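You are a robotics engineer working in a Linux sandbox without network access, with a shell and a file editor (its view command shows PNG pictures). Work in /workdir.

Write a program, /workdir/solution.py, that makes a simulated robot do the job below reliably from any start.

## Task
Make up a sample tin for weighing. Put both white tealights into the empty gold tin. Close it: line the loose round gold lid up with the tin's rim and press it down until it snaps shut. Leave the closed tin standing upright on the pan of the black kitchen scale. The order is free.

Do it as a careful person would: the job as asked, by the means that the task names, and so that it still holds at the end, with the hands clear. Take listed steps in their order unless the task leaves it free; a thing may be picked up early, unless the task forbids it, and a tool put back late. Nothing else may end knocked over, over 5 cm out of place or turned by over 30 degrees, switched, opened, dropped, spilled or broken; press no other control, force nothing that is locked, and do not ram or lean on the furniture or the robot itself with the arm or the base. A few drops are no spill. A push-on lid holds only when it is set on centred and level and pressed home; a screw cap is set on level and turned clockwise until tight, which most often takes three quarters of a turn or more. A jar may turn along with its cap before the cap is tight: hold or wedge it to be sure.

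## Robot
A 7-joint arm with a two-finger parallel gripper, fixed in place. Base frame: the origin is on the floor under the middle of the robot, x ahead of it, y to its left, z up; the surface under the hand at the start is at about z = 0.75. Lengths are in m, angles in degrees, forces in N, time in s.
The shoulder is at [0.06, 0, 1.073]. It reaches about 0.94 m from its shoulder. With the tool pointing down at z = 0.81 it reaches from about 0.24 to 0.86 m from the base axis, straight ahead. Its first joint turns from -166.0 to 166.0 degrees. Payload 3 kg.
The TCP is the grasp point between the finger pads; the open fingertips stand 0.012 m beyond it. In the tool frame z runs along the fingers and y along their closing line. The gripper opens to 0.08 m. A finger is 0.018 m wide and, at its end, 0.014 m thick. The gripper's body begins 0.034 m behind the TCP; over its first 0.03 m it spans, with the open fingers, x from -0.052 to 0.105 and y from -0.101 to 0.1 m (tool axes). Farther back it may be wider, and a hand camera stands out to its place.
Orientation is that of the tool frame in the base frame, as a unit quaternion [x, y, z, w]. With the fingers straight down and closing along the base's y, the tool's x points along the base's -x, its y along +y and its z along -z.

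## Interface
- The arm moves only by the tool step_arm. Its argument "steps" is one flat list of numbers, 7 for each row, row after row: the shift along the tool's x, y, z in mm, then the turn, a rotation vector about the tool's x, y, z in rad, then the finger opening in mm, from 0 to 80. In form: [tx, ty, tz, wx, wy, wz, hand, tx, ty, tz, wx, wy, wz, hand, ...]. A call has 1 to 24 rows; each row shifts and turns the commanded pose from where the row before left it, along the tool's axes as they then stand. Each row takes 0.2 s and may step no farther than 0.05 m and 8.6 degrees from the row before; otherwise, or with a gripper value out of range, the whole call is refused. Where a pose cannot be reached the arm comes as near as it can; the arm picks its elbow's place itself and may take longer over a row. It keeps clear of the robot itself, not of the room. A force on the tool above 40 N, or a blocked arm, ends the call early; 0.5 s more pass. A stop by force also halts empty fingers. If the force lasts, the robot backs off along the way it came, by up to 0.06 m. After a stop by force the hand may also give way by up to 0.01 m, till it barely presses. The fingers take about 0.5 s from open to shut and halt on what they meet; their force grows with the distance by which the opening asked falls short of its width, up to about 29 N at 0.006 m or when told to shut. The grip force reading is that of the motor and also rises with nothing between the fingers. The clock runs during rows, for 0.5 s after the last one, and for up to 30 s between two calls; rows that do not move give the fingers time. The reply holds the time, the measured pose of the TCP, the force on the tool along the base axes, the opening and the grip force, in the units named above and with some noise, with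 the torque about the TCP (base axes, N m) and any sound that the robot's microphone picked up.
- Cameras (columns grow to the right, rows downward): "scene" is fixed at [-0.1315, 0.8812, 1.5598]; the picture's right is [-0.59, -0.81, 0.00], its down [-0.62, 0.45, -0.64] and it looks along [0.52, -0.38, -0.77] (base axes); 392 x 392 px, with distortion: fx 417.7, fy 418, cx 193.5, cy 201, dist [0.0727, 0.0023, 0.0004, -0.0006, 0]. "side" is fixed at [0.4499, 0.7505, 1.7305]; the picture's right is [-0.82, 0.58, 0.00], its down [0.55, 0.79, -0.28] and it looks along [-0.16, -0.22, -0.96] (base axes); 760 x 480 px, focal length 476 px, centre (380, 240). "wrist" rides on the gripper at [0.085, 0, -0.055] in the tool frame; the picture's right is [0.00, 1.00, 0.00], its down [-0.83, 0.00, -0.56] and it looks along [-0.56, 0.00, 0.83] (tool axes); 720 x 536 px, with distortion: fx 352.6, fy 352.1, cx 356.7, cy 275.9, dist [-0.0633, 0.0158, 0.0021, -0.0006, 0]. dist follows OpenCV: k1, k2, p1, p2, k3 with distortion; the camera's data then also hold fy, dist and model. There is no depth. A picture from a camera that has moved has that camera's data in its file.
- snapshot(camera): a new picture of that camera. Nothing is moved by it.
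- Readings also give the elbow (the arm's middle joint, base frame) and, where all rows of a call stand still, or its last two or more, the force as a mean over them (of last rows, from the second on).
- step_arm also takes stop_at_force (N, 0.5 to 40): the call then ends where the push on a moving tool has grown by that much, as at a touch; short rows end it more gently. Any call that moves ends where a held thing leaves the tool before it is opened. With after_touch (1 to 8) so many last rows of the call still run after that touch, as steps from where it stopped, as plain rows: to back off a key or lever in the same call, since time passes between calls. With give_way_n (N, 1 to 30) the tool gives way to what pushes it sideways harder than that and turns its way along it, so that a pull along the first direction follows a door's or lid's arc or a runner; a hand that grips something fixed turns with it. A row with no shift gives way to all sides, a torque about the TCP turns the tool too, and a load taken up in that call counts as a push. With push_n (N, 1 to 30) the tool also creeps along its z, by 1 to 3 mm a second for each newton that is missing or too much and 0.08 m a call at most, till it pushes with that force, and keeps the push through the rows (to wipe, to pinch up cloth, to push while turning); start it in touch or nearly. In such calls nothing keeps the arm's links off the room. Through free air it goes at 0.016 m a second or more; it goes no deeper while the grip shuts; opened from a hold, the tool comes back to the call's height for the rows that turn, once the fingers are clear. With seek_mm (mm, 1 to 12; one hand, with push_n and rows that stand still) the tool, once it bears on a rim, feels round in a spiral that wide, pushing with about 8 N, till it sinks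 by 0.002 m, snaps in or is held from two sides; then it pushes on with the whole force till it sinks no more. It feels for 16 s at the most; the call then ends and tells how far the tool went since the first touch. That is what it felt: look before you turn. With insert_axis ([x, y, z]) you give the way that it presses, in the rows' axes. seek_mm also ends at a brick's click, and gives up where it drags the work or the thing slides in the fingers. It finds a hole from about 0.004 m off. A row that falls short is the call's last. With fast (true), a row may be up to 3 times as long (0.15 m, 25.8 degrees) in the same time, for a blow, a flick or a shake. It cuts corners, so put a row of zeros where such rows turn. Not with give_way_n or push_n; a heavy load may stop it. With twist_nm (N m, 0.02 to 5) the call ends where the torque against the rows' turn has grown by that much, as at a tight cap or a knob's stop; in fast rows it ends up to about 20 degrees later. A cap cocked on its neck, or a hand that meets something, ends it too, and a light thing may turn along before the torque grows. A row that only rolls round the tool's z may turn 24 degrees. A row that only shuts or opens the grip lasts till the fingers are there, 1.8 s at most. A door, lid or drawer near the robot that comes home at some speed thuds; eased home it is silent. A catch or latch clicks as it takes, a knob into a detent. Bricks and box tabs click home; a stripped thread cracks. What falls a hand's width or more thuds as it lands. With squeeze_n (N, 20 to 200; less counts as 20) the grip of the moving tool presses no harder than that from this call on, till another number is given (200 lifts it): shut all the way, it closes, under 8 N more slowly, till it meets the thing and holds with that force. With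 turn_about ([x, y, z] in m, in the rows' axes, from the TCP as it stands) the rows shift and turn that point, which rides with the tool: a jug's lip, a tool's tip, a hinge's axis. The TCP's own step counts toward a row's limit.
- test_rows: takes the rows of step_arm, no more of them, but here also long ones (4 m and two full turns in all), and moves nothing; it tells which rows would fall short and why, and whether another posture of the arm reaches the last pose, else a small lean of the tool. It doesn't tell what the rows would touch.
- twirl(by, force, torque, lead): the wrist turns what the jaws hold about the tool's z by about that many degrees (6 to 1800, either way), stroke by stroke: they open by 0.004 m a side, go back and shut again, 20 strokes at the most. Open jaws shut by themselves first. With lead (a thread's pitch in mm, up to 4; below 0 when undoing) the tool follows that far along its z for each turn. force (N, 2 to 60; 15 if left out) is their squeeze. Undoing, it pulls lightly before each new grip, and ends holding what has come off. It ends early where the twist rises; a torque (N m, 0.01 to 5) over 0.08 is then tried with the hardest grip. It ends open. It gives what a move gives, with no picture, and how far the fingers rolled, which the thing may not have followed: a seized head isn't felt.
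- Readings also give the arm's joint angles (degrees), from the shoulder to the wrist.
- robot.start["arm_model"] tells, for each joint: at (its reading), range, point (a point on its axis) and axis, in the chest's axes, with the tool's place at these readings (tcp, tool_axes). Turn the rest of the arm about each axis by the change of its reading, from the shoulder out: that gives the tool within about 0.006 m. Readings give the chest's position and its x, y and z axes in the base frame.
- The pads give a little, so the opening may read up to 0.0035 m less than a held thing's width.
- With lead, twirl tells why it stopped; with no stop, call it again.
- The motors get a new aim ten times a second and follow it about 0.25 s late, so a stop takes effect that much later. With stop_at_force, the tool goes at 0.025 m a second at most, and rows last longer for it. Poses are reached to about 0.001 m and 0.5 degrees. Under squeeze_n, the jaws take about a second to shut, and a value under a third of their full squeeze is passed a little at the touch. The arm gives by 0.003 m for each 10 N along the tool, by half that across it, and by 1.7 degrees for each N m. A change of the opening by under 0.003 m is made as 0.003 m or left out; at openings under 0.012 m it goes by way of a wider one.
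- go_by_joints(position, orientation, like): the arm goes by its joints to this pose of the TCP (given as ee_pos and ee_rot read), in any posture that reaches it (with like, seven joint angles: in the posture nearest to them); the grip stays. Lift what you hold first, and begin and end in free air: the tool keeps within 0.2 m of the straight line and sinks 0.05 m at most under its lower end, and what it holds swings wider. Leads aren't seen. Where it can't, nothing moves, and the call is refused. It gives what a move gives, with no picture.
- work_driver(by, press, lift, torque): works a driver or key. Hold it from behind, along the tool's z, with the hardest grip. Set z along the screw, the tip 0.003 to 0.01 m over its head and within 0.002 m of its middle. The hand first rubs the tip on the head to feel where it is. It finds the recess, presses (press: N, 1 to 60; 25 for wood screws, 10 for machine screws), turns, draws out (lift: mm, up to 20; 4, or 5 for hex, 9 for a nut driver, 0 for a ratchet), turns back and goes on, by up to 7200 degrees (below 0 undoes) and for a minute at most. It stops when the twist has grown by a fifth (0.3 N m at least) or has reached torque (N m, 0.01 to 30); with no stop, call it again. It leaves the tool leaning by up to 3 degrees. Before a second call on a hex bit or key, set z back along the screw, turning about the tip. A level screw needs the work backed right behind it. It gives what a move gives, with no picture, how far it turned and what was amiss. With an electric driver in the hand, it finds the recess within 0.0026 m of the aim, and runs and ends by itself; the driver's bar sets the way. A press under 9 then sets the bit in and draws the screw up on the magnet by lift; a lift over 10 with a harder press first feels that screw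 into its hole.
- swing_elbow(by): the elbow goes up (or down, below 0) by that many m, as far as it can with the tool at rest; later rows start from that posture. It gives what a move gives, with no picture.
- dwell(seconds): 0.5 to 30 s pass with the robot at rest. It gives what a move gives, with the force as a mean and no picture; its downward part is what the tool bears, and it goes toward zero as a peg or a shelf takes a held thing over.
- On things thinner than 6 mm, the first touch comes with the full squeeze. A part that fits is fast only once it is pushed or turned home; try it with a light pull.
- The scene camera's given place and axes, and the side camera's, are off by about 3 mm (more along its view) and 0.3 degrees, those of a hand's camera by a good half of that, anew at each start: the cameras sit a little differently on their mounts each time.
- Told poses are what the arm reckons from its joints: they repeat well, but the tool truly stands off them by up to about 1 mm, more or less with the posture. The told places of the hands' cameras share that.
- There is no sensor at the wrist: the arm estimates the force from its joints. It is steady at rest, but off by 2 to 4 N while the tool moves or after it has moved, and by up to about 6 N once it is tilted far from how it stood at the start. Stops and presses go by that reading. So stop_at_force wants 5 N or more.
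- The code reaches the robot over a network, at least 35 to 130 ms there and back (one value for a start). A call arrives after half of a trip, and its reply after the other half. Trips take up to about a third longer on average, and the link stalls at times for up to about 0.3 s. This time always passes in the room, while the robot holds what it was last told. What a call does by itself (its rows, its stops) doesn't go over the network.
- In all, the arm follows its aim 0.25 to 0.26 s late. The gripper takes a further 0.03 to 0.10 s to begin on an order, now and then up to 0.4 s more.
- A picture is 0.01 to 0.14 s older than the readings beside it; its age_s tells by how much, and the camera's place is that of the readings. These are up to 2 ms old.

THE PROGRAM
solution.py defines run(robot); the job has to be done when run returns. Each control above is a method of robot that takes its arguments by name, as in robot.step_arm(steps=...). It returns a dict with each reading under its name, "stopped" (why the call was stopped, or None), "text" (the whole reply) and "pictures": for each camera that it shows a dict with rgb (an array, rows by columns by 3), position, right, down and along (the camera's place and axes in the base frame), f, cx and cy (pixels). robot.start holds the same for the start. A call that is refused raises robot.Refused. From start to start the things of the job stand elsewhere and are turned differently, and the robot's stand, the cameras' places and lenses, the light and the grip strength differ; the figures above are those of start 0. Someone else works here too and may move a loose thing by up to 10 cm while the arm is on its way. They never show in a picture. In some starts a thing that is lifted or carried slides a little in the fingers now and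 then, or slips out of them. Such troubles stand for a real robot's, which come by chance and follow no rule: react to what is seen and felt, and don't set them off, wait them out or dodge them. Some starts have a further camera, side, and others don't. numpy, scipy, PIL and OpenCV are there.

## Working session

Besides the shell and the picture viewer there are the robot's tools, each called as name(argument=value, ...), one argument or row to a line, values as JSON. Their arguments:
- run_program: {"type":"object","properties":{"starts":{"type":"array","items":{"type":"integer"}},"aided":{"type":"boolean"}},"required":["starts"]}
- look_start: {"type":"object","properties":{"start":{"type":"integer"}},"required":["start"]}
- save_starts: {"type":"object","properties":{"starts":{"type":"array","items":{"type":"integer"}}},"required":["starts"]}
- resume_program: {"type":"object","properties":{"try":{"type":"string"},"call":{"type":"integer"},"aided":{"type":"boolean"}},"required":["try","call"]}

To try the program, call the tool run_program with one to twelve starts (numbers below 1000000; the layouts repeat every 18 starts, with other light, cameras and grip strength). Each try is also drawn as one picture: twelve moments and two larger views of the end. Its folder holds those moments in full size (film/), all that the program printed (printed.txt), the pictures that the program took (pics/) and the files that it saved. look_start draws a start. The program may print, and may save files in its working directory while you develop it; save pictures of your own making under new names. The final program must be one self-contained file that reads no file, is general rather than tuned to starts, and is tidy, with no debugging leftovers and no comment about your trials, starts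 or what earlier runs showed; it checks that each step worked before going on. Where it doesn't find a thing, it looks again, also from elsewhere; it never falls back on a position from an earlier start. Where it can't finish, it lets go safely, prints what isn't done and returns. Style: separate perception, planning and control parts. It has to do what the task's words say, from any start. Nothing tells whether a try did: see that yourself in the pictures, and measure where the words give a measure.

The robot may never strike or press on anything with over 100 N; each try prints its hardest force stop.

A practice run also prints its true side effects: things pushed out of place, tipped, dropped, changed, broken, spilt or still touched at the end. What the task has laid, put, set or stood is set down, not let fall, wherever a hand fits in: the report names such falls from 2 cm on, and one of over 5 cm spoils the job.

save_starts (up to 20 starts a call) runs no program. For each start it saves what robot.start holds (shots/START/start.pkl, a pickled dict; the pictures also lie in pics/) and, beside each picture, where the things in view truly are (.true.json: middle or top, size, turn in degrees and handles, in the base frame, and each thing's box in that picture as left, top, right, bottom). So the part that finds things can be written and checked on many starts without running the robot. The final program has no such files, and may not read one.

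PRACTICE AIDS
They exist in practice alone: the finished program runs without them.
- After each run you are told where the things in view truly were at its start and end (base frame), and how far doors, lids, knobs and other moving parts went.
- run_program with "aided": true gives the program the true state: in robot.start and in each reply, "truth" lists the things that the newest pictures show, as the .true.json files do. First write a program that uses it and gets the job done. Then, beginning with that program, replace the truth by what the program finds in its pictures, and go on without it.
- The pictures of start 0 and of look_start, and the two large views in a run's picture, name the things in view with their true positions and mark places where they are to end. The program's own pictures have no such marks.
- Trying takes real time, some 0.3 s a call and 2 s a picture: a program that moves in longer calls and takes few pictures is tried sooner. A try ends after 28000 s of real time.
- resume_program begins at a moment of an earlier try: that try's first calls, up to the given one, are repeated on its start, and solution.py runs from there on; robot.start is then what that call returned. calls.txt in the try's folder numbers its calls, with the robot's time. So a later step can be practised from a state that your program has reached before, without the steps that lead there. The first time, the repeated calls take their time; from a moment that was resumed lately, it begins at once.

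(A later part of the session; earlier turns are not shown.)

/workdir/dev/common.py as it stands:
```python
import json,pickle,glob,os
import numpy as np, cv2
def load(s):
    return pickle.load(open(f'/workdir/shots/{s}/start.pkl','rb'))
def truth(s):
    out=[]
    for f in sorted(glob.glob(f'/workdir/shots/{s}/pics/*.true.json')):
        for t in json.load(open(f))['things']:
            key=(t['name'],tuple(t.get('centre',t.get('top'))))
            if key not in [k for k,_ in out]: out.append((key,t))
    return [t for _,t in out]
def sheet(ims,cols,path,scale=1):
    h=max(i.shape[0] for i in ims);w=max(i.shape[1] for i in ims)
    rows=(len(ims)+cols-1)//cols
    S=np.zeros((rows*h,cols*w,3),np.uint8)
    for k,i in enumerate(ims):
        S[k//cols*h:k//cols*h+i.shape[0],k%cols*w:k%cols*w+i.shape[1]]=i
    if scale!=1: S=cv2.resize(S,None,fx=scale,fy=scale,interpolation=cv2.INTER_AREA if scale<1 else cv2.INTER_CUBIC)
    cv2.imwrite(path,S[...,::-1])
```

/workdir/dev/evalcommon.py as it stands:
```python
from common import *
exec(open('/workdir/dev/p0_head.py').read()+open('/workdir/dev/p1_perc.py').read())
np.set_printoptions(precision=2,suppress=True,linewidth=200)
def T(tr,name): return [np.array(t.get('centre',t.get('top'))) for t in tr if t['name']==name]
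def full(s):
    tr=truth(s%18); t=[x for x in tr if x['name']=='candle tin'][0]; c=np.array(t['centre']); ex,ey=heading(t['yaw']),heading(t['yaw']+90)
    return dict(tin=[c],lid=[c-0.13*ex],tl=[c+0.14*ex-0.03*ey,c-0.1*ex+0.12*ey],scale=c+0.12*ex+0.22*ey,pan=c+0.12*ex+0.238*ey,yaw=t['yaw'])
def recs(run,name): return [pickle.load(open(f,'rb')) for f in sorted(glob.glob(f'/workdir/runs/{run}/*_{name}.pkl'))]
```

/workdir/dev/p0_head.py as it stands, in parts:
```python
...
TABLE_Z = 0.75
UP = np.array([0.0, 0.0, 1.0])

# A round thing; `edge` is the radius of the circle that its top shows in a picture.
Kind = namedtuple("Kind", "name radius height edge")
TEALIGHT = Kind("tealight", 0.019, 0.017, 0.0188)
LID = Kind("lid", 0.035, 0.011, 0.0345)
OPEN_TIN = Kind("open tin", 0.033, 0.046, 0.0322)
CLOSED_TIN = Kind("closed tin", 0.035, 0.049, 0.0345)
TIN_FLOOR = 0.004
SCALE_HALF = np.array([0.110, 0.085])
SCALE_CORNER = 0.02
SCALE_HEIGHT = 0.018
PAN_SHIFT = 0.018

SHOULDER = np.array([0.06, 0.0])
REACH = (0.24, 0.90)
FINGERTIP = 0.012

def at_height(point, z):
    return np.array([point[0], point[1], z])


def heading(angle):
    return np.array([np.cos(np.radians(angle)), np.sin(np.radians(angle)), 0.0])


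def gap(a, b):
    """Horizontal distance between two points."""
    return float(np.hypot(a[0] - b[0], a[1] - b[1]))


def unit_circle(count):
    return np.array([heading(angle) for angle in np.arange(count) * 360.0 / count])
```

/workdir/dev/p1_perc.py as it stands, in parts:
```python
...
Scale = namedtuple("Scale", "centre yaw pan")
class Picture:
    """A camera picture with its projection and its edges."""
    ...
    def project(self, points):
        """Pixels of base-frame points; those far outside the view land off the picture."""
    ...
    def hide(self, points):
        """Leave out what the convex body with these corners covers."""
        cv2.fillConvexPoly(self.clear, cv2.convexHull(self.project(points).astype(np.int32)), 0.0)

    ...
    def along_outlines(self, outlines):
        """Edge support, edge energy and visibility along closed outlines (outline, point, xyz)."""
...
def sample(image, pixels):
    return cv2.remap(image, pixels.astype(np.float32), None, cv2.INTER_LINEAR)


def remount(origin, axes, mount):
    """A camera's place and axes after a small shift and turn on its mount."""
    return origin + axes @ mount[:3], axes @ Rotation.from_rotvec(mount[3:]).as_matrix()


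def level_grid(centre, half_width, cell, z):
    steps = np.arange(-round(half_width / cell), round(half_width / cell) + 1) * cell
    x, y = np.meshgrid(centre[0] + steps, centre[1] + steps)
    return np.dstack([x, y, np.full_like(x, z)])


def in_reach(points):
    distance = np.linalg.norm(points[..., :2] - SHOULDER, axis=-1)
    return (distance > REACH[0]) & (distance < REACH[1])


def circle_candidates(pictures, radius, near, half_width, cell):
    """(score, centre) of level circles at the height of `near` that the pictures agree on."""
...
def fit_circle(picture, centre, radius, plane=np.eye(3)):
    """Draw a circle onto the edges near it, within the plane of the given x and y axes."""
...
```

```bash
cd /workdir; ls runs; sed -n '/^def run/,$p' runs/010_start0/solution.py; ls runs/007_start17 | head -80
```

```text
003_start0
004_start0
005_start0
006_start0
007_start11
007_start15
007_start16
007_start17
007_start3
007_start7
008_start2
008_start3
009_start2
009_start3
010_start0
def run(robot):
    a=Arm(robot)
    if robot.start['time_s']>1: return hook(robot,a)
    def gbj(p,R,like):
        try:
            d=a.take(robot.go_by_joints(position=[float(v) for v in p],orientation=[float(v) for v in Rotation.from_matrix(R).as_quat()],**({'like':like} if like else {})))
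            print('ok',d['time_s'],d['ee_pos'],d['joint angles'],d['stopped']); return True
        except robot.Refused as e: print('REFUSED',p,like,e); return False
    def test(ws):
        p,R=a.p,a.R; rows=[]
        for q,S in ws:
            rows+=[*(R.T@(q-p)*1000),*Rotation.from_matrix(R.T@S).as_rotvec(),80]; p,R=q,S
        return robot.test_rows(steps=[float(v) for v in rows])['text'][:110]
    z0=a.p[2]
    for r,z in ((0.15,1.2),(0.12,1.2),(0.15,1.26),(0.10,1.26),(0.18,1.15)):
        ws=[(polar(140,0.47,z0),attitude(40)),(polar(160,0.47,z0),attitude(100)),(polar(180,0.42,z0),attitude(160)),(polar(190,0.28,(z+z0)/2),attitude(190))]+[(polar(y,r,z),attitude(y)) for y in (190,165,140,115,90,75)]+[(polar(75,0.42,1.08),attitude(75))]
        print(r,z,test(ws))
    for az_,r,z in ((150,0.13,1.22),(180,0.13,1.22),(180,0.2,1.2)):
        if gbj(polar(az_,r,z),attitude(az_),[min(az_,160),-65,0,140,0,100,0]): break
    gbj(polar(75,0.42,1.08),attitude(75,-8),[75,-18,0,135,0,71,0])
def hook(robot,a):
    a.opening=0
    rng=np.random.default_rng(0)
    for off in [(0,0),(0,1.5),(1.5,0),(-1.5,0),(0,-1.5),(1.5,1.5),(-1.5,-1.5),(0,2.5),(0,-2.5),(2.5,0),(-2.5,0),(1,-1)]:
        tr=robot.snapshot(camera='scene')['truth']; tin0=find(tr,'candle tin')[0]
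        yaw=az(tin0)+rng.uniform(-20,20); R0=attitude(yaw); f=-R0[:,0]; tin=tin0+(f*off[0]+R0[:,1]*off[1])/1000
        P=np.array([-0.034,0,0.0137])
        def pose(ahead,dz,th):
            R=attitude(yaw,-th); return at(tin,0.796+dz/1000)+f*(0.033+ahead/1000)-R@P,R
        p,R=pose(4,5,10); a.move(p,R,tol=0.0008)
        path=[(4,3,10),(4,1,10),(4,-1,10),(3.5,-2.5,10),(2,-3,10),(0.5,-3,10),(-1,-3.3,10),(-2.5,-3.7,10),(-3.5,-4,8.5),(-4.3,-4,7),(-5,-4,5.5),(-5.7,-4,4),(-6.4,-4,2.7),(-7,-4,1.3),(-7.5,-4,0)]
        rows=[]; p,R=a.p,a.R
        for w in path:
            q,S=pose(*w); rows.append([*(R.T@(q-p)*1000),*Rotation.from_matrix(R.T@S).as_rotvec()]); p,R=q,S
        d=a.rows(rows,stop_at_force=7); s1=d['stopped']
        tr1=robot.snapshot(camera='scene')['truth']
        d=a.down(0.008,step=0.001,stop_at_force=5)
        tr=robot.snapshot(camera='scene')['truth']
        print('RES',off,s1 and s1[:18],a.p[2],'tin0',tin0,[[(x['centre'],x['tilt']) for x in t if x['name'] in('candle tin','tin lid')] for t in (tr1,tr)])
        a.down(-0.025,step=0.005)
000_survey.pkl
001_survey.pkl
002_scene.pkl
003_cal.pkl
004_cal.pkl
005_cal.pkl
006_cal.pkl
007_cal.pkl
008_tlhi.pkl
009_tllo.pkl
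010_tlheld.pkl
011_tltin.pkl
012_inside.pkl
013_tlhi.pkl
014_tllo.pkl
015_tlheld.pkl
016_tltin.pkl
017_inside.pkl
018_lidhi.pkl
019_lidmid.pkl
020_lidlo.pkl
021_lidat.pkl
022_lidheld.pkl
023_lidtin.pkl
024_lidtouch.pkl
025_closed.pkl
026_closedlo.pkl
027_tinat.pkl
028_tinat_scene.pkl
029_tinheld.pkl
030_scaleheld.pkl
031_scaleover.pkl
032_final.pkl
033_final_scene.pkl
calls.txt
film
film.png
pics
printed.txt
solution.py
```

```bash
cd /workdir/dev; cat > v1.py <<'E'
from evalcommon import *
run='007_start17'
ims=[]
for n in ('survey','tlheld','tltin','inside','lidat','lidheld','lidtin','closed','tinheld','scaleheld','scaleover','final'):
    for r in recs(run,n): 
        im=r['pic']['rgb'].copy(); cv2.putText(im,n,(10,30),0,1,(255,0,0),2); ims.append(im)
sheet(ims,4,'a.png',0.62)
E
python v1.py
```

```text
(no output)
```

View /workdir/dev/a.png

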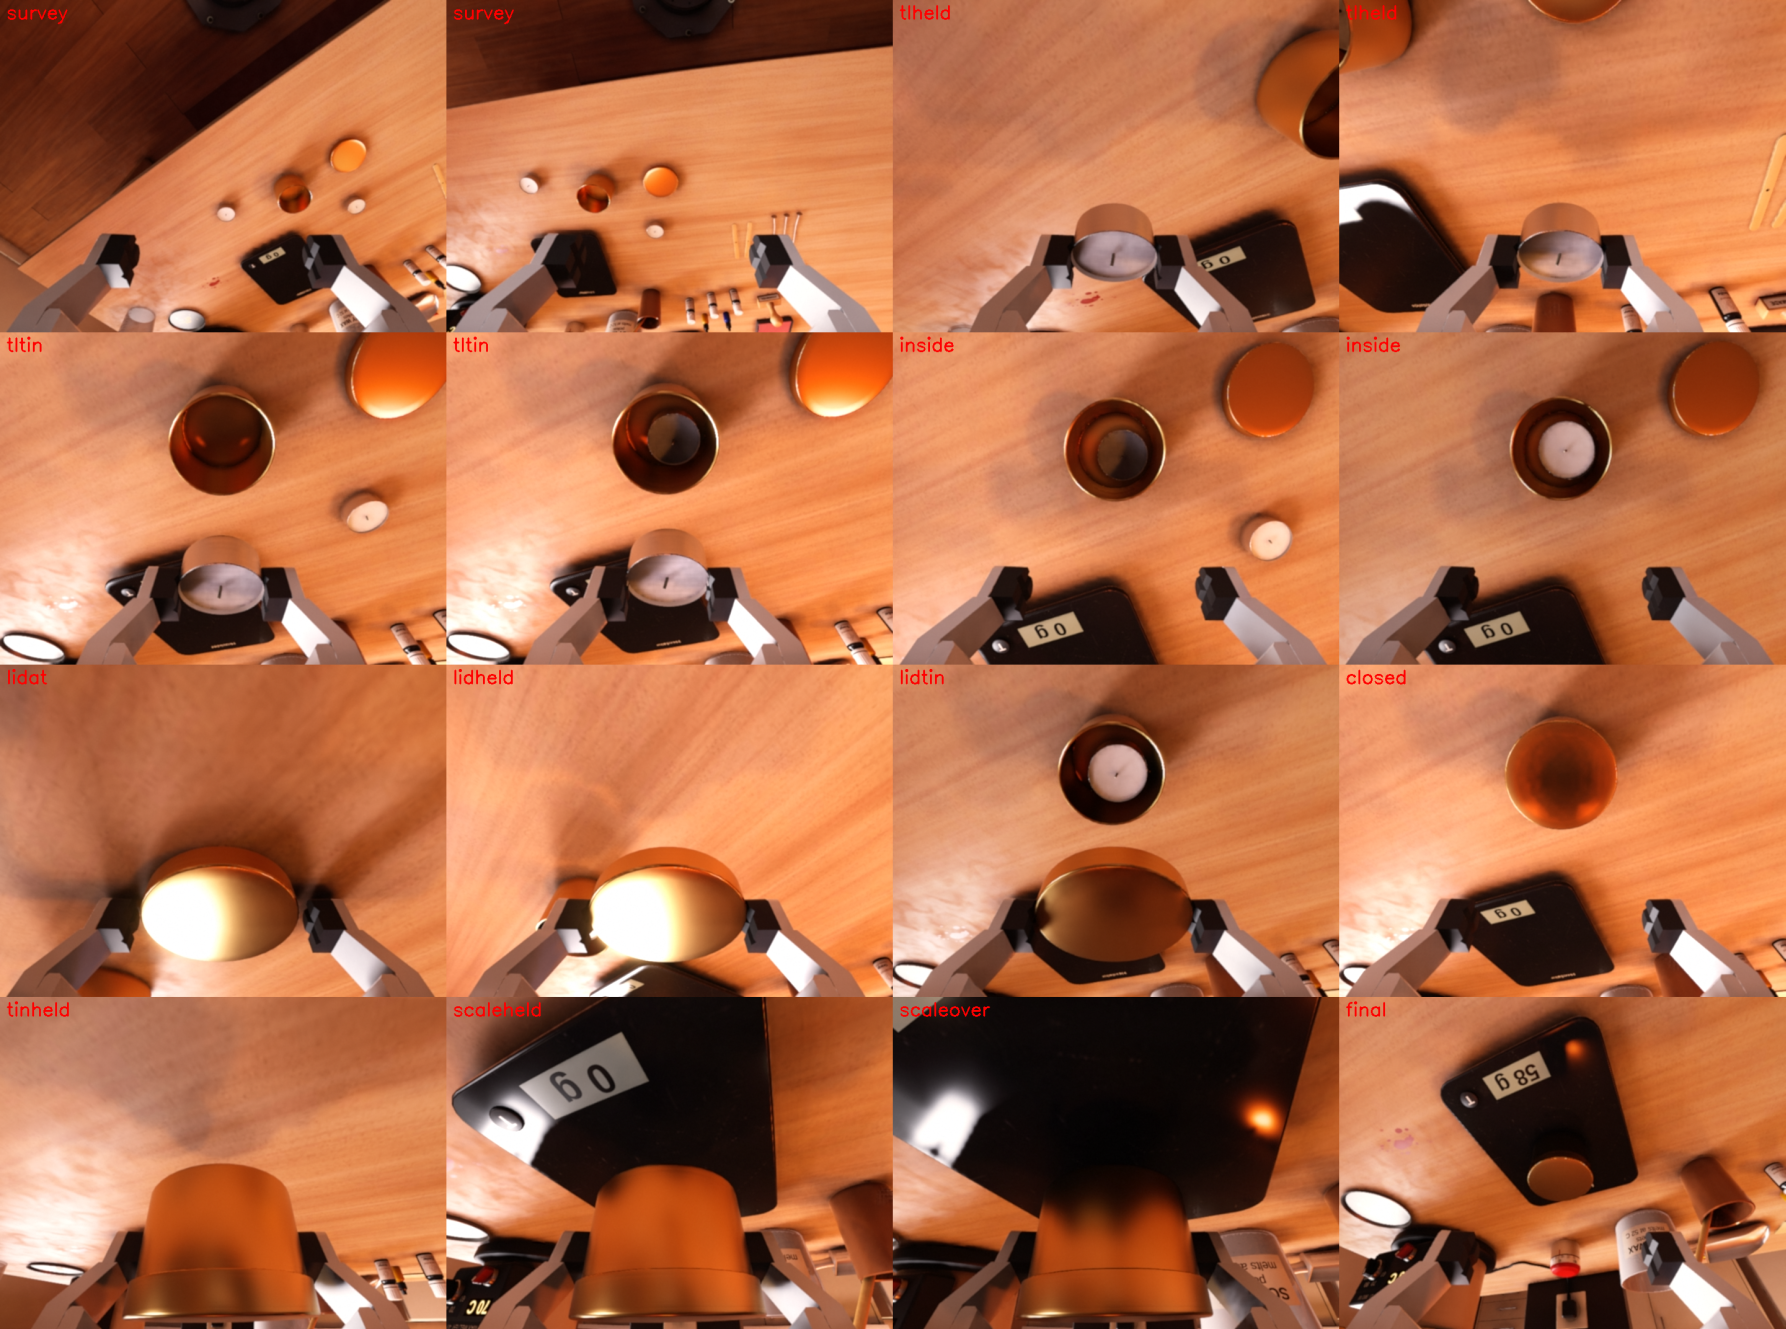

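View /workdir/start0/pics/000_scene.png

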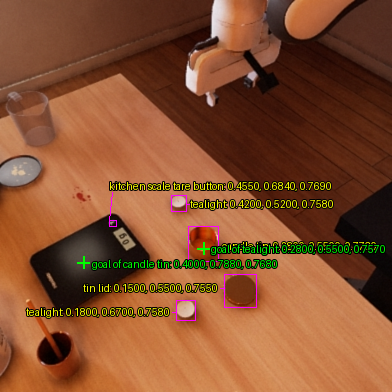

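```bash
cd /workdir/dev; cat >> p1_perc.py <<'E'

def fit_mount(sightings):
    """The camera's true seat on the hand, from (picture, circle) views of one resting circle.

    Returns the mount's shift and turn, and how far the views still disagree.
    """
    first = sightings[0][1]
    rays = [(circle.centre + circle.radius * unit_circle(8) - picture.origin) @ picture.axes
            for picture, circle in sightings]
    spread = np.array([0.002, 0.002, 0.003, 0.003, 0.003, 0.003])

    def misses(unknown):
        result = []
        for (picture, _), local in zip(sightings, rays):
            origin, axes = remount(picture.origin, picture.axes, unknown[:6])
            ways = local @ axes.T
            hits = origin + ways * ((first.centre[2] - origin[2]) / ways[:, 2:])
            result.append(np.linalg.norm(hits[:, :2] - unknown[6:8], axis=1) - unknown[8])
        return np.concatenate(result)

    fit = optimize.least_squares(lambda unknown: np.r_[misses(unknown) / 0.0004, unknown[:6] / spread],
                                 np.r_[np.zeros(6), first.centre[:2], first.radius], x_scale=0.001)
    return fit.x[:6], np.abs(misses(fit.x)).max(), fit.x[8]

E
cat > e2.py <<'E'
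from evalcommon import *
M={}
for s in (17,11,15,7,16):
    S=[]; tin=T(recs(f'007_start{s}','cal')[0]['truth'],'candle tin')[0]
    for r in recs(f'007_start{s}','cal'):
        p=Picture(r['pic']); c=circle_candidates([p],0.0318,at_height(tin,0.796),0.03,0.001)[0][1]
        S.append((p,fit_circle(p,c,0.0318)))
    m,res,rad=fit_mount(S); M[s]=m
    print(s,m[:3]*1000,np.degrees(m[3:]),'res',round(res*1000,2),'rad',round(rad*1000,2))
    print('   before',*[(c.centre-tin)[:2]*1000 for p,c in S])
    o=[]
    for r in recs(f'007_start{s}','cal'):
        p=Picture(r['pic'],m); c=fit_circle(p,circle_candidates([p],0.0318,at_height(tin,0.796),0.03,0.001)[0][1],0.0318); o.append(np.r_[(c.centre-tin)[:2],c.radius]*1000)
    print('   after',*o)
    for name,k,key in (('tlhi',TEALIGHT,'tealight'),('tllo',TEALIGHT,'tealight'),('lidhi',LID,'tin lid'),('lidmid',LID,'tin lid'),('lidlo',LID,'tin lid'),('lidat',LID,'tin lid')):
        for r in recs(f'007_start{s}',name):
            q=min(T(r['truth'],key),key=lambda q:gap(q,r['read']['ee_pos']))
            p=Picture(r['pic'],m); c=fit_circle(p,circle_candidates([p],k.edge,at_height(q,0.75+k.height),0.03,0.001)[0][1],k.edge)
            print('    ',name,np.r_[(c.centre-q)[:2],c.radius]*1000,round(c.quality,2),end='')
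    print()
pickle.dump(M,open('mounts.pkl','wb'))
E
python e2.py; python -c "
import pickle
r=pickle.load(open('/workdir/runs/007_start17/023_lidtin.pkl','rb')); print(r['truth']); print(r['read'])"
```

```text
17 [ 0.02 -1.29 -0.11] [ 0.06 -0.03 -0.05] res 0.24 rad 31.36
   before [-1.29  0.66] [0.71 0.84] [0.8  1.08] [ 1.8  -0.29] [ 1.77 -0.4 ]
   after [ 0.   -0.38 31.44] [ 0.2  -0.61 31.44] [ 0.08 -0.28 31.64] [ 0.12 -0.33 31.23] [ 0.21 -0.44 31.29]
     tlhi [-1.47 -1.84 18.16] 0.94     tlhi [-0.42 -2.05 18.38] 0.92     tllo [-0.44 -1.25 18.87] 0.94     tllo [-0.09 -1.22 19.04] 0.97     lidhi [-0.23 -0.58 34.63] 0.9     lidmid [-0.53 -1.03 34.58] 0.97     lidlo [-0.46 -0.92 34.41] 0.88     lidat [-0.06 -0.77 33.94] 0.92
11 [ 0.18 -0.14 -0.68] [ 0.02 -0.08  0.14] res 0.31 rad 31.59
   before [1.6  0.71] [1.94 0.58] [1.5  0.65] [2.04 0.33] [ 1.87 -0.08]
   after [ 1.78  0.32 31.69] [ 1.59  0.39 31.6 ] [ 1.56  0.5  31.61] [ 1.78  0.49 31.57] [ 1.59  0.19 31.49]
     tlhi [-0.35 -0.33 18.15] 0.97     tlhi [-0.89 -0.72 18.26] 0.94     tllo [ 0.19 -0.04 18.8 ] 0.97     tllo [-0.16 -0.59 18.93] 0.97     lidhi [-0.41  0.54 34.55] 0.92     lidmid [-0.23  0.21 34.29] 0.98     lidlo [-0.58  0.51 34.2 ] 0.91     lidat [-1.01  0.31 34.21] 0.95
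15 [0.51 1.18 1.22] [-0.04 -0.01  0.12] res 0.49 rad 31.67
   before [-1.   -2.25] [-1.8 -0.9] [-1.54 -0.5 ] [-1.28  0.95] [-1.06  1.29]
   after [-0.58 -0.59 31.8 ] [-0.09 -0.73 31.83] [-0.27 -0.4  31.76] [-0.58 -0.61 31.55] [-0.3  -0.26 31.49]
     tlhi [-2.09  1.   18.25] 0.97     tlhi [-1.93  0.1  18.5 ] 0.91     tllo [-0.55 -0.29 19.01] 0.92     tllo [-0.17 -0.6  19.28] 0.97     lidhi [-0.9   0.45 34.81] 0.91     lidmid [-0.9   0.15 34.8 ] 0.93     lidlo [-0.3  -0.54 34.68] 0.91     lidat [ 0.3  -0.68 35.13] 0.93
7 [0.61 1.37 1.43] [0.05 0.05 0.06] res 0.38 rad 31.63
   before [1.4  1.16] [-0.18 -0.4 ] [-0.07  0.17] [-1.77  0.23] [-2.14  0.24]
   after [-0.35  1.31 31.76] [-0.6   1.33 31.7 ] [-0.56  1.31 31.69] [-0.29  1.21 31.58] [-0.59  1.24 31.4 ]
     tlhi [-1.68 -0.01 18.16] 0.95     tlhi [-1.33 -0.39 18.32] 0.93     tllo [-0.98  1.2  18.86] 0.97     tllo [-1.16  0.8  18.92] 0.97     lidhi [-1.62  0.54 34.7 ] 0.93     lidmid [-0.97  0.71 34.61] 0.97     lidlo [-1.17  0.81 34.46] 0.87     lidat [-0.56  1.49 34.07] 0.92
16 [2.07 0.6  1.41] [ 0.13  0.03 -0.03] res 0.43 rad 31.33
   before [2.27 1.57] [ 3.2  -1.09] [ 3.22 -0.27] [ 1.01 -2.27] [ 0.57 -2.06]
   after [ 0.8  -0.03 31.57] [ 1.2  -0.09 31.3 ] [ 1.03 -0.05 31.44] [ 1.05 -0.17 31.23] [ 0.81  0.16 31.16]
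     tlhi [-0.01 -1.13 18.11] 0.94     tlhi [ 0.88 -1.61 18.27] 0.95     tllo [ 0.33 -0.6  18.67] 0.97     tllo [ 0.56 -0.63 18.9 ] 0.92     lidhi [ 0.68 -0.95 34.59] 0.95     lidmid [ 0.8  -0.26 34.35] 0.95     lidlo [ 1.04 -0.79 34.09] 0.95     lidat [-0.11 -0.99 33.91] 0.95
[{'name': 'tealight', 'centre': [0.275, 0.555, 0.762], 'size': [0.038, 0.038, 0.017], 'yaw': 15.0, 'tilt': 0, 'foot_top_z': [0.754, 0.771]}, {'name': 'candle tin', 'centre': [0.28, 0.55, 0.773], 'size': [0.066, 0.066, 0.046], 'yaw': 0.0, 'tilt': 0, 'foot_top_z': [0.75, 0.796]}, {'name': 'tealight', 'centre': [0.277, 0.551, 0.779], 'size': [0.038, 0.038, 0.017], 'yaw': -13.0, 'tilt': 0, 'foot_top_z': [0.771, 0.788]}, {'name': 'kitchen scale pan', 'top': [0.4, 0.788, 0.768], 'size': [0.146, 0.14], 'yaw': 0.0}, {'name': 'tin lid', 'centre': [0.293, 0.587, 0.864], 'size': [0.072, 0.07, 0.011], 'yaw': 28.0, 'tilt': 1, 'foot_top_z': [0.858, 0.87]}, {'name': 'kitchen scale tare button', 'centre': [0.455, 0.684, 0.769], 'handles': [[0.455, 0.684, 0.771]], 'moves': 'slides', 'axis': [0.0, 0.0, -1.0], 'now': -0.0, 'shut_open': [0.0, 0.002]}, {'name': 'kitchen scale', 'centre': [0.4, 0.77, 0.759], 'size': [0.17, 0.22, 0.018], 'yaw': 0.0, 'tilt': 0, 'foot_top_z': [0.75, 0.768]}, {'name': 'stirring stick', 'centre': [0.253, 0.91, 0.829], 'size': [0.008, 0.008, 0.17], 'yaw': 0.0, 'tilt': 32, 'foot_top_z': [0.755, 0.903]}, {'name': 'stirrer pot', 'centre': [0.23, 0.91, 0.79], 'size': [0.062, 0.06, 0.08], 'yaw': 0.0, 'tilt': 0, 'foot_top_z': [0.75, 0.83]}, {'name': 'wooden wick holder', 'centre': [-0.005, 0.74, 0.751], 'size': [0.116, 0.01, 0.002], 'yaw': 95.0, 'tilt': 0, 'foot_top_z': [0.75, 0.752]}, {'name': 'wooden wick holder', 'centre': [-0.035, 0.74, 0.751], 'size': [0.116, 0.01, 0.002], 'yaw': 88.0, 'tilt':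 0, 'foot_top_z': [0.75, 0.752]}, {'name': 'fragrance bottle cap', 'centre': [0.124, 0.949, 0.805], 'size': [0.021, 0.021, 0.018], 'yaw': 14.0, 'tilt': 0, 'foot_top_z': [0.796, 0.814]}, {'name': 'fragrance bottle', 'centre': [0.124, 0.949, 0.779], 'size': [0.024, 0.024, 0.058], 'yaw': 14.0, 'tilt': 0, 'foot_top_z': [0.75, 0.808]}, {'name': 'fragrance bottle cap', 'centre': [0.062, 0.931, 0.805], 'size': [0.021, 0.021, 0.018], 'yaw': 2.0, 'tilt': 0, 'foot_top_z': [0.796, 0.814]}, {'name': 'short candle wick', 'centre': [-0.095, 0.73, 0.756], 'size': [0.12, 0.012, 0.012], 'yaw': 96.0, 'tilt': 0, 'foot_top_z': [0.75, 0.762]}, {'name': 'fragrance bottle', 'centre': [0.062, 0.931, 0.779], 'size': [0.024, 0.024, 0.058], 'yaw': 2.0, 'tilt': 0, 'foot_top_z': [0.75, 0.808]}]
{'stopped': None, 'text': "time_s: 57.9\nee_pos: [0.2932, 0.5863, 0.8719]\nee_rot: [-0.563, 0.827, 0.001, 0.003]\nft_force: [0.5, 0.1, -2.4]\nft_torque: [0.13, 0.19, -0.04]\ngripper_width: 0.0703\nfinger_force: 32.1\njoint angles: [63.3, 28.9, 5.3, 109.5, -4.1, 41.4, 2.5]\nelbow: [0.1542, 0.204, 1.31]\njoints allow a turn about the tool's z of: [150.0, -240.0]\nchest position: [-0.0, 0.0, 1.0729]\nchest axes: [[1.0, 0.0, 0.0001], [0.0, 1.0, 0.0], [-0.0001, 0.0, 1.0]]", 'time_s': 57.9, 'ee_pos': [0.2932, 0.5863, 0.8719], 'ee_rot': [-0.563, 0.827, 0.001, 0.003], 'ft_force': [0.5, 0.1, -2.4], 'ft_torque': [0.13, 0.19, -0.04], 'gripper_width': 0.0703, 'finger_force': 32.1, 'joint angles': [63.3, 28.9, 5.3, 109.5, -4.1, 41.4, 2.5], 'elbow': [0.1542, 0.204, 1.31], "joints allow a turn about the tool's z of": [150.0, -240.0], 'chest position': [-0.0, 0.0, 1.0729], 'chest axes': [[1.0, 0.0, 0.0001], [0.0, 1.0, 0.0], [-0.0001, 0.0, 1.0]]}
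```

```bash
cd /workdir/dev; cat > v2.py <<'E'
from evalcommon import *
M=pickle.load(open('mounts.pkl','rb'))
ims=[]
for s in (17,11,15,7,16):
  for n in ('lidheld','lidtin'):
    r=recs(f'007_start{s}',n)[0]
    p=Picture(r['pic'],M[s]); R=Rotation.from_quat(r['read']['ee_rot']).as_matrix(); t=np.array(r['read']['ee_pos'])
    im=cv2.resize(r['pic']['rgb'][270:520,180:540],None,fx=1.7,fy=1.7,interpolation=cv2.INTER_CUBIC)
    for rad,z,c in ((0.0345,0.0035,(0,255,0)),(0.035,0.0145,(0,0,255))):
        for q in p.project(t+(unit_circle(36)*rad+[0,0,z])@R.T):
            cv2.circle(im,tuple(np.round((q-[180,270]+0.5)*1.7-0.5).astype(int)),1,c,-1)
    ims.append(im)
sheet(ims,3,'a.png')
E
python v2.py
```

```text
(no output)
```

View /workdir/dev/a.png

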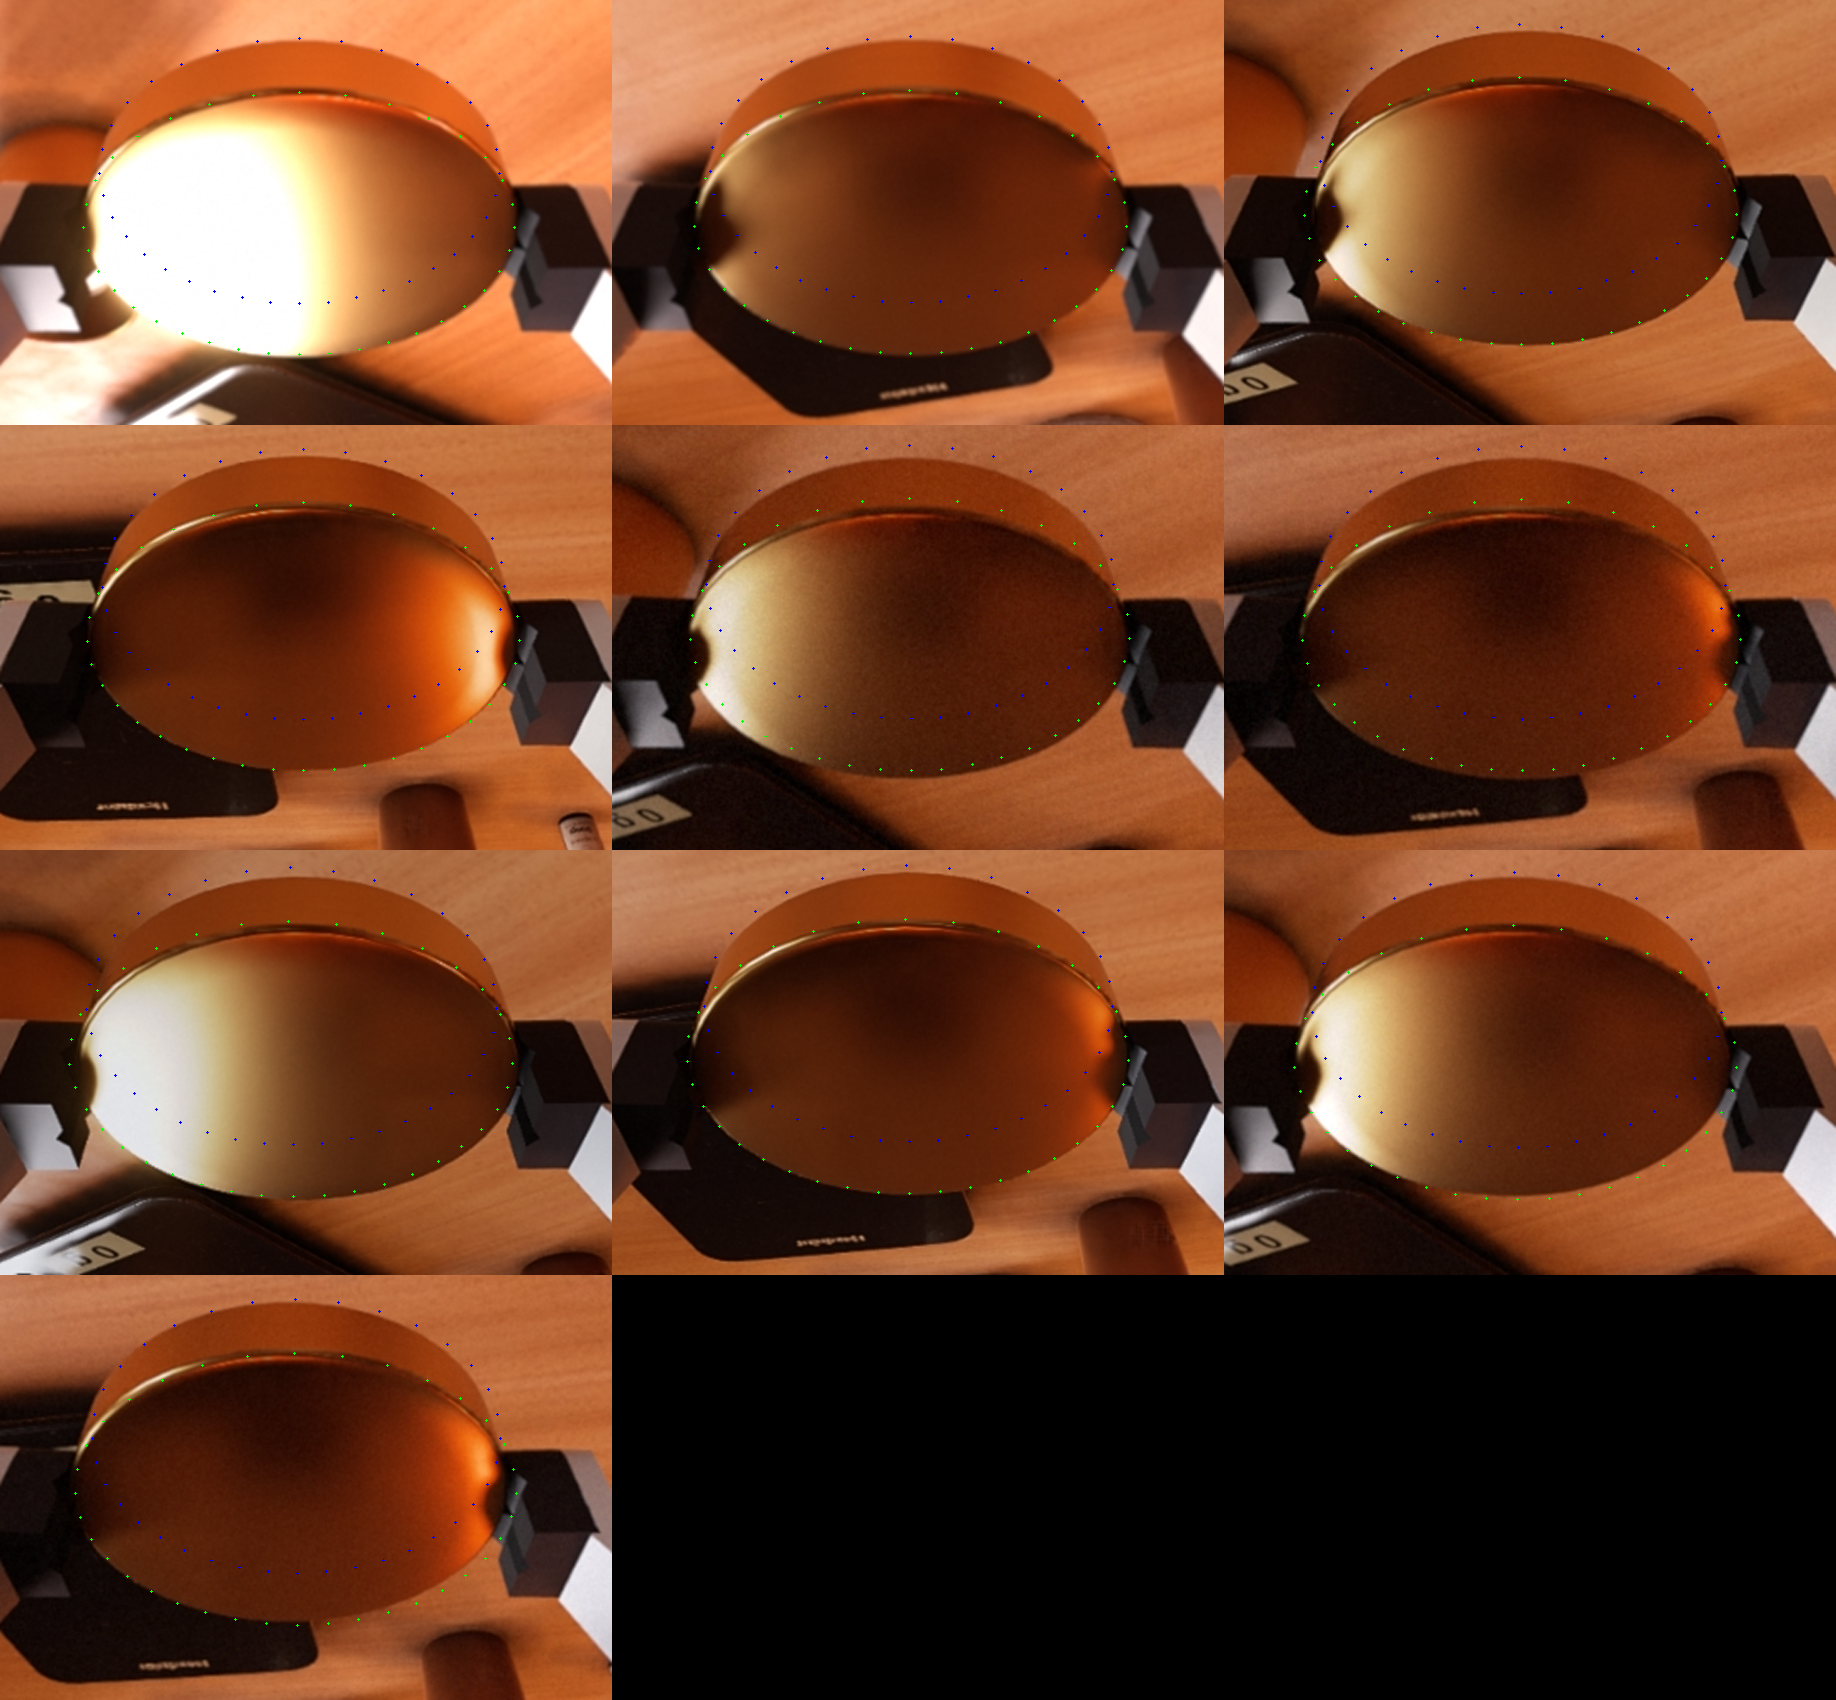

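```bash
cd /workdir/dev; python - <<'E'
s=open('p0_head.py').read()
s=s.replace('0.017, 0.0188)','0.017, 0.0186)').replace('0.046, 0.0322)','0.046, 0.0315)')
s=s.replace('''

def at_height''','''

class Pose(namedtuple("Pose", "position axes")):
    """A frame: its origin and its axes as the columns of a matrix."""

    def place(self, points):
        """Base-frame places of points given in this frame."""
        return self.position + np.asarray(points) @ self.axes.T


def at_height''',1)
open('p0_head.py','w').write(s)
E
cat >> p1_perc.py <<'E'

def hand_bodies(width, held):
    """Convex bodies, in the tool frame, that cover the fingers and what they hold."""
    bodies = [[(x * half, side * (width / 2 + y), z)
               for z, half, thickness in ((FINGERTIP + 0.001, 0.011, 0.017), (-0.04, 0.015, 0.038))
               for x in (-1, 1) for y in (-0.001, thickness)] for side in (-1, 1)]
    if held:
        ring = unit_circle(24) * (held.radius + 0.002)
        foot = held.grip + 0.002
        bodies.append(np.vstack([ring + UP * foot, ring + UP * (foot - held.height - 0.004)]))
    return bodies


def lid_in_hand(picture, tool):
    """The held lid's middle (tool frame), its tilt about the closing line and the fit's support."""
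    ring = unit_circle(72)
    top = ring * LID.edge - UP * (LID.height / 2 - 0.0005)
    skirt = ring * LID.radius + UP * LID.height / 2
    facing = ring[:, 0] > 0.4

    def support(guesses):
        tilts = Rotation.from_euler("y", guesses[:, 3:], degrees=True).as_matrix().transpose(0, 2, 1)
        on_top, on_skirt = (picture.along_outlines(tool.place(outline @ tilts + guesses[:, None, :3]))[0]
                            for outline in (top, skirt))
        return np.hstack([on_top, on_skirt[:, facing]]).mean(1)

    def lattice(*ranges):
        return np.stack(np.meshgrid(*ranges), -1).reshape(-1, 4)

    step = np.array([0.001, 0.001, 0.001, 2.5])
    middle = np.array([0.0, 0.0, LID.grip - LID.height / 2, 0.0])
    guesses = middle + step * lattice(range(-12, 13), range(-1, 2), range(-6, 9), range(-8, 9))
    for _ in range(5):
        step = step * 0.6
        best = guesses[np.argsort(-support(guesses))[:12]]
        guesses = (best[:, None] + step * lattice(*[(-1, 0, 1)] * 4)).reshape(-1, 4)
    scores = support(guesses)
    best = guesses[np.argmax(scores)]
    return best[:3], best[3], scores.max()


def beyond_scale(offsets, yaw):
    """Distance outside the scale's outline (below 0: inside) of points given from its middle."""
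    local = np.abs(offsets[..., :2] @ np.column_stack([heading(yaw), heading(yaw + 90)])[:2])
    over = local - (SCALE_HALF - SCALE_CORNER)
    return np.linalg.norm(np.maximum(over, 0), axis=-1) + np.minimum(over.max(-1), 0) - SCALE_CORNER


def find_scale(pictures, near, half_width):
    """The black slab of the scale, and the middle of its pan at the end away from the display."""
    cell, reach = 0.004, np.linalg.norm(SCALE_HALF) + 0.03
    grid = level_grid(near, half_width + reach, cell, TABLE_Z + SCALE_HEIGHT / 2)
    black, detail, cover = 0.0, 0.0, 0.0
    for picture in pictures:
        pixels = picture.project(grid)
        seen = sample(picture.clear, pixels) > 0.99
        if seen.any():
            colour = sample(picture.rgb, pixels)
            value = colour.max(2) / np.percentile(colour.max(2)[seen], 80)
            glare = colour.min(2) > 0.75 * colour.max(2)
            black = black + seen * np.where(value < 0.35, 1.0, np.where(glare, 0.3, -1.0))
            detail = detail + seen * (value > 0.35) * (colour[..., 1] > 0.85 * colour[..., 0]) * (colour[..., 2] < 0.9 * colour[..., 1])
            cover = cover + seen
    if not np.any(cover):
        return None
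    black, detail = black / np.maximum(cover, 1), detail / np.maximum(cover, 1)
    offsets = level_grid((0, 0), reach, cell, 0)
    allowed = in_reach(grid) & (np.linalg.norm((grid - near)[..., :2], axis=2) <= half_width)
    found = []
    for yaw in range(0, 180, 4):
        distance = beyond_scale(offsets, yaw)
        inside, border = (distance < 0) * np.where(distance > -0.025, 2.0, 1.0), (distance > 0.004) & (distance < 0.03)
        template = inside / inside.sum() - border / border.sum()
        score = signal.fftconvolve(black, template, "same") / 2 * allowed
        peak = np.unravel_index(np.argmax(score), score.shape)
        found.append((score[peak], yaw, grid[peak]))
    score, yaw, centre = max(found, key=lambda item: item[0])
    along, across = (grid - centre) @ heading(yaw), (grid - centre) @ heading(yaw + 90)
    ends = [detail[(np.abs(end * along - DISPLAY_SHIFT) < 0.02) & (np.abs(across) < 0.035)].mean() for end in (1, -1)]
    away = np.sign(ends[1] - ends[0]) * (abs(ends[1] - ends[0]) > 0.1)
    centre = at_height(centre, TABLE_Z + SCALE_HEIGHT)
    return Scale(centre, yaw, centre + away * PAN_SHIFT * heading(yaw)), score, ends

E
python - <<'E'
s=open('/workdir/dev/p0_head.py').read()
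s=s.replace('''# A round thing; `edge` is the radius of the circle that its top shows in a picture.
Kind = namedtuple("Kind", "name radius height edge")''','''# A round thing. `edge` is the radius of the circle that its top shows in a picture,
# `grip` the height of the TCP over its foot when it is held, `opening` the way in to it.
Kind = namedtuple("Kind", "name radius height edge grip opening")''')
s=s.replace('0.017, 0.0186)','0.017, 0.0186, 0.0200, 0.056)').replace('0.011, 0.0345)','0.011, 0.0345, 0.0145, 0.080)').replace('0.046, 0.0315)','0.046, 0.0315, 0.0280, 0.080)').replace('0.049, 0.0345)','0.049, 0.0345, 0.0280, 0.080)')
s=s.replace('PAN_SHIFT = 0.018\n','PAN_SHIFT = 0.018\nDISPLAY_SHIFT = 0.075\n')
open('/workdir/dev/p0_head.py','w').write(s)
E
cat > e3.py <<'E'
from evalcommon import *
import time
M=pickle.load(open('mounts.pkl','rb'))
def tool(r): return Pose(np.array(r['read']['ee_pos']),Rotation.from_quat(r['read']['ee_rot']).as_matrix())
def pic(r,s,held=None):
    p=Picture(r['pic'],M[s])
    for b in hand_bodies(r['read']['gripper_width'],held): p.hide(tool(r).place(b))
    return p
if __name__=='__main__':
  for s in (17,11,15,7,16):
    for n in ('lidat','lidheld','lidtin'):
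        r=recs(f'007_start{s}',n)[0]; t=time.time()
        c,tilt,q=lid_in_hand(Picture(r['pic'],M[s]),tool(r)); tr=(T(r['truth'],'tin lid')[0]-tool(r).position)@tool(r).axes
        print(s,n,c*1000,round(tilt,1),round(q,2),'true',tr*1000,round(time.time()-t,2))
  ims=[]
  for s in (17,11,15,7,16):
    F=full(s)
    for n,h,hw in (('survey',None,0.6),('scaleheld',CLOSED_TIN,0.13),('final',None,0.13)):
        ps=[pic(r,s,h) for r in recs(f'007_start{s}',n)]; t=time.time()
        sc,score,ends=find_scale(ps,F['tin'][0] if n=='survey' else F['scale'],hw)
        print(s,n,(sc.centre-F['scale'])[:2]*1000,(sc.pan-F['pan'])[:2]*1000,(sc.yaw-F['yaw'])%180-90,round(score,2),np.array(ends),round(time.time()-t,2))
  for s in range(0,38,2):
    F=full(s); sc,score,ends=find_scale([Picture(load(s)['pictures']['scene'])],np.array([0.06,0,0.75]),0.9)
    print(s,'scene',(sc.centre-F['scale'])[:2]*1000,(sc.pan-F['pan'])[:2]*1000,(sc.yaw-F['yaw'])%180-90,round(score,2),np.array(ends))
  for n,h in (('survey',None),('tltin',TEALIGHT),('lidtin',LID),('scaleheld',CLOSED_TIN)):
    p=pic(recs('007_start11',n)[0],11,h); ims.append((p.rgb*(0.5+0.5*p.clear[...,None])+(1-p.clear[...,None])*[0,0,100]).astype(np.uint8))
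  sheet(ims,2,'a.png',0.7)
E
python e3.py
```

```text
17 lidat [ 0.1  -0.35  8.37] 0.5 0.57 true [0.15 0.25 9.  ] 0.67
17 lidheld [ 0.41 -0.09  7.77] 0.2 0.58 true [-0.16  0.96  8.3 ] 0.51
17 lidtin [-0.45  0.2   8.45] -0.3 0.6 true [-0.53  0.46  7.9 ] 0.54
11 lidat [-0.65 -0.31  9.27] 0.5 0.65 true [ 0.07 -0.94  9.61] 0.54
11 lidheld [-1.35  1.08  8.96] 0.3 0.64 true [-0.14  0.27  8.1 ] 0.58
11 lidtin [-1.22 -0.28  9.  ] 0.2 0.59 true [-0.45 -0.29  9.  ] 0.51
15 lidat [-0.59 -0.78  7.32] 0.9 0.61 true [-0.65 -0.38  9.2 ] 0.5
15 lidheld [-1.12 -0.31  7.26] 0.5 0.63 true [-1.32  0.93  8.3 ] 0.5
15 lidtin [-0.77 -0.48  7.09] 0.3 0.58 true [-1.5  -0.26  7.9 ] 0.59
7 lidat [-0.88  1.74  8.2 ] 0.8 0.62 true [0.11 0.3  9.1 ] 0.5
7 lidheld [-0.61  0.92  7.78] 0.9 0.59 true [-0.2  -0.09  8.7 ] 0.49
7 lidtin [-0.74  0.23  8.38] 0.5 0.6 true [ 0.78 -0.57  9.  ] 0.53
16 lidat [-0.98 -0.86  9.5 ] 0.9 0.65 true [ 0.23 -0.27  9.5 ] 0.51
16 lidheld [-1.27 -0.52  9.54] 0.5 0.58 true [0.66 0.29 9.1 ] 0.52
16 lidtin [-0.63 -1.14  9.23] 0.6 0.58 true [ 0.66 -0.84  8.3 ] 0.49
17 survey [0. 0.] [  0. -18.] -2.0 0.89 [0. 0.] 0.28
17 scaleheld [4. 4.] [  4. -14.] 2.0 0.47 [0.   0.01] 0.07
17 final [4. 0.] [  4. -18.] 2.0 0.72 [0. 0.] 0.07
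11 survey [3.58 1.29] [ -9.14 -11.44] -1.0 0.9 [0. 0.] 0.28
11 scaleheld [4. 0.] [ 4.22 -0.22] -1.0 0.44 [0.   0.15] 0.07
11 final [4. 0.] [ -8.73 -12.73] -1.0 0.76 [0. 0.] 0.07
15 survey [0. 0.] [-18.   0.] 0.0 0.92 [0. 0.] 0.32
15 scaleheld [ 0. -4.] [-18.  -4.] 0.0 0.45 [0.   0.04] 0.07
15 final [ 0. -4.] [-18.  -4.] 0.0 0.74 [0. 0.] 0.07
7 survey [0. 0.] [-0.63 -0.01] 2.0 0.89 [0.   0.14] 0.28
7 scaleheld [0. 4.] [  0. -14.] 2.0 0.43 [0.   0.02] 0.07
7 final [4. 0.] [  4. -18.] 2.0 0.73 [0. 0.] 0.07
16 survey [4. 0.] [  4. -18.] -2.0 0.91 [0. 0.] 0.28
16 scaleheld [4. 0.] [  4. -18.] 2.0 0.46 [0.   0.02] 0.08
16 final [4. 0.] [  4. -18.] 2.0 0.72 [0. 0.] 0.08
0 scene [8. 2.] [7.37 1.99] 2.0 0.88 [0.   0.18]
2 scene [-4. -6.] [ -4. -24.] 2.0 0.94 [0.   0.02]
4 scene [ 8. -2.] [  8. -20.] -2.0 0.65 [0. 0.]
6 scene [-2. -4.] [-1.37 -4.01] -2.0 0.88 [0.   0.29]
8 scene [ 2. -6.] [  2. -24.] -2.0 0.57 [0. 0.]
10 scene [-2.  6.] [-2.63  5.99] 2.0 0.88 [0.   0.33]
12 scene [ 6. -2.] [ 6.63 -2.01] -2.0 0.91 [0.   0.32]
14 scene [-6.  6.] [ -6. -12.] -2.0 0.93 [0.   0.01]
16 scene [ 2. -6.] [  2. -24.] 2.0 0.7 [0. 0.]
18 scene [8. 2.] [7.37 1.99] 2.0 0.93 [0.   0.34]
20 scene [0. 2.] [  0. -16.] -2.0 0.87 [0.   0.03]
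22 scene [0. 2.] [  0. -16.] 2.0 0.51 [0. 0.]
24 scene [ 6. -8.] [  6. -26.] 2.0 0.86 [0.   0.02]
26 scene [-6.  2.] [ -6. -16.] -2.0 0.9 [0. 0.]
28 scene [10. -6.] [ 10. -24.] 2.0 0.81 [0. 0.]
30 scene [2. 2.] [  2. -16.] -2.0 0.86 [0.   0.01]
32 scene [ -2. -14.] [ -2. -32.] -2.0 0.74 [0. 0.]
34 scene [  6. -10.] [  6. -28.] -2.0 0.93 [0.   0.01]
36 scene [16.  2.] [16.63  1.99] -2.0 0.93 [0.   0.18]
```

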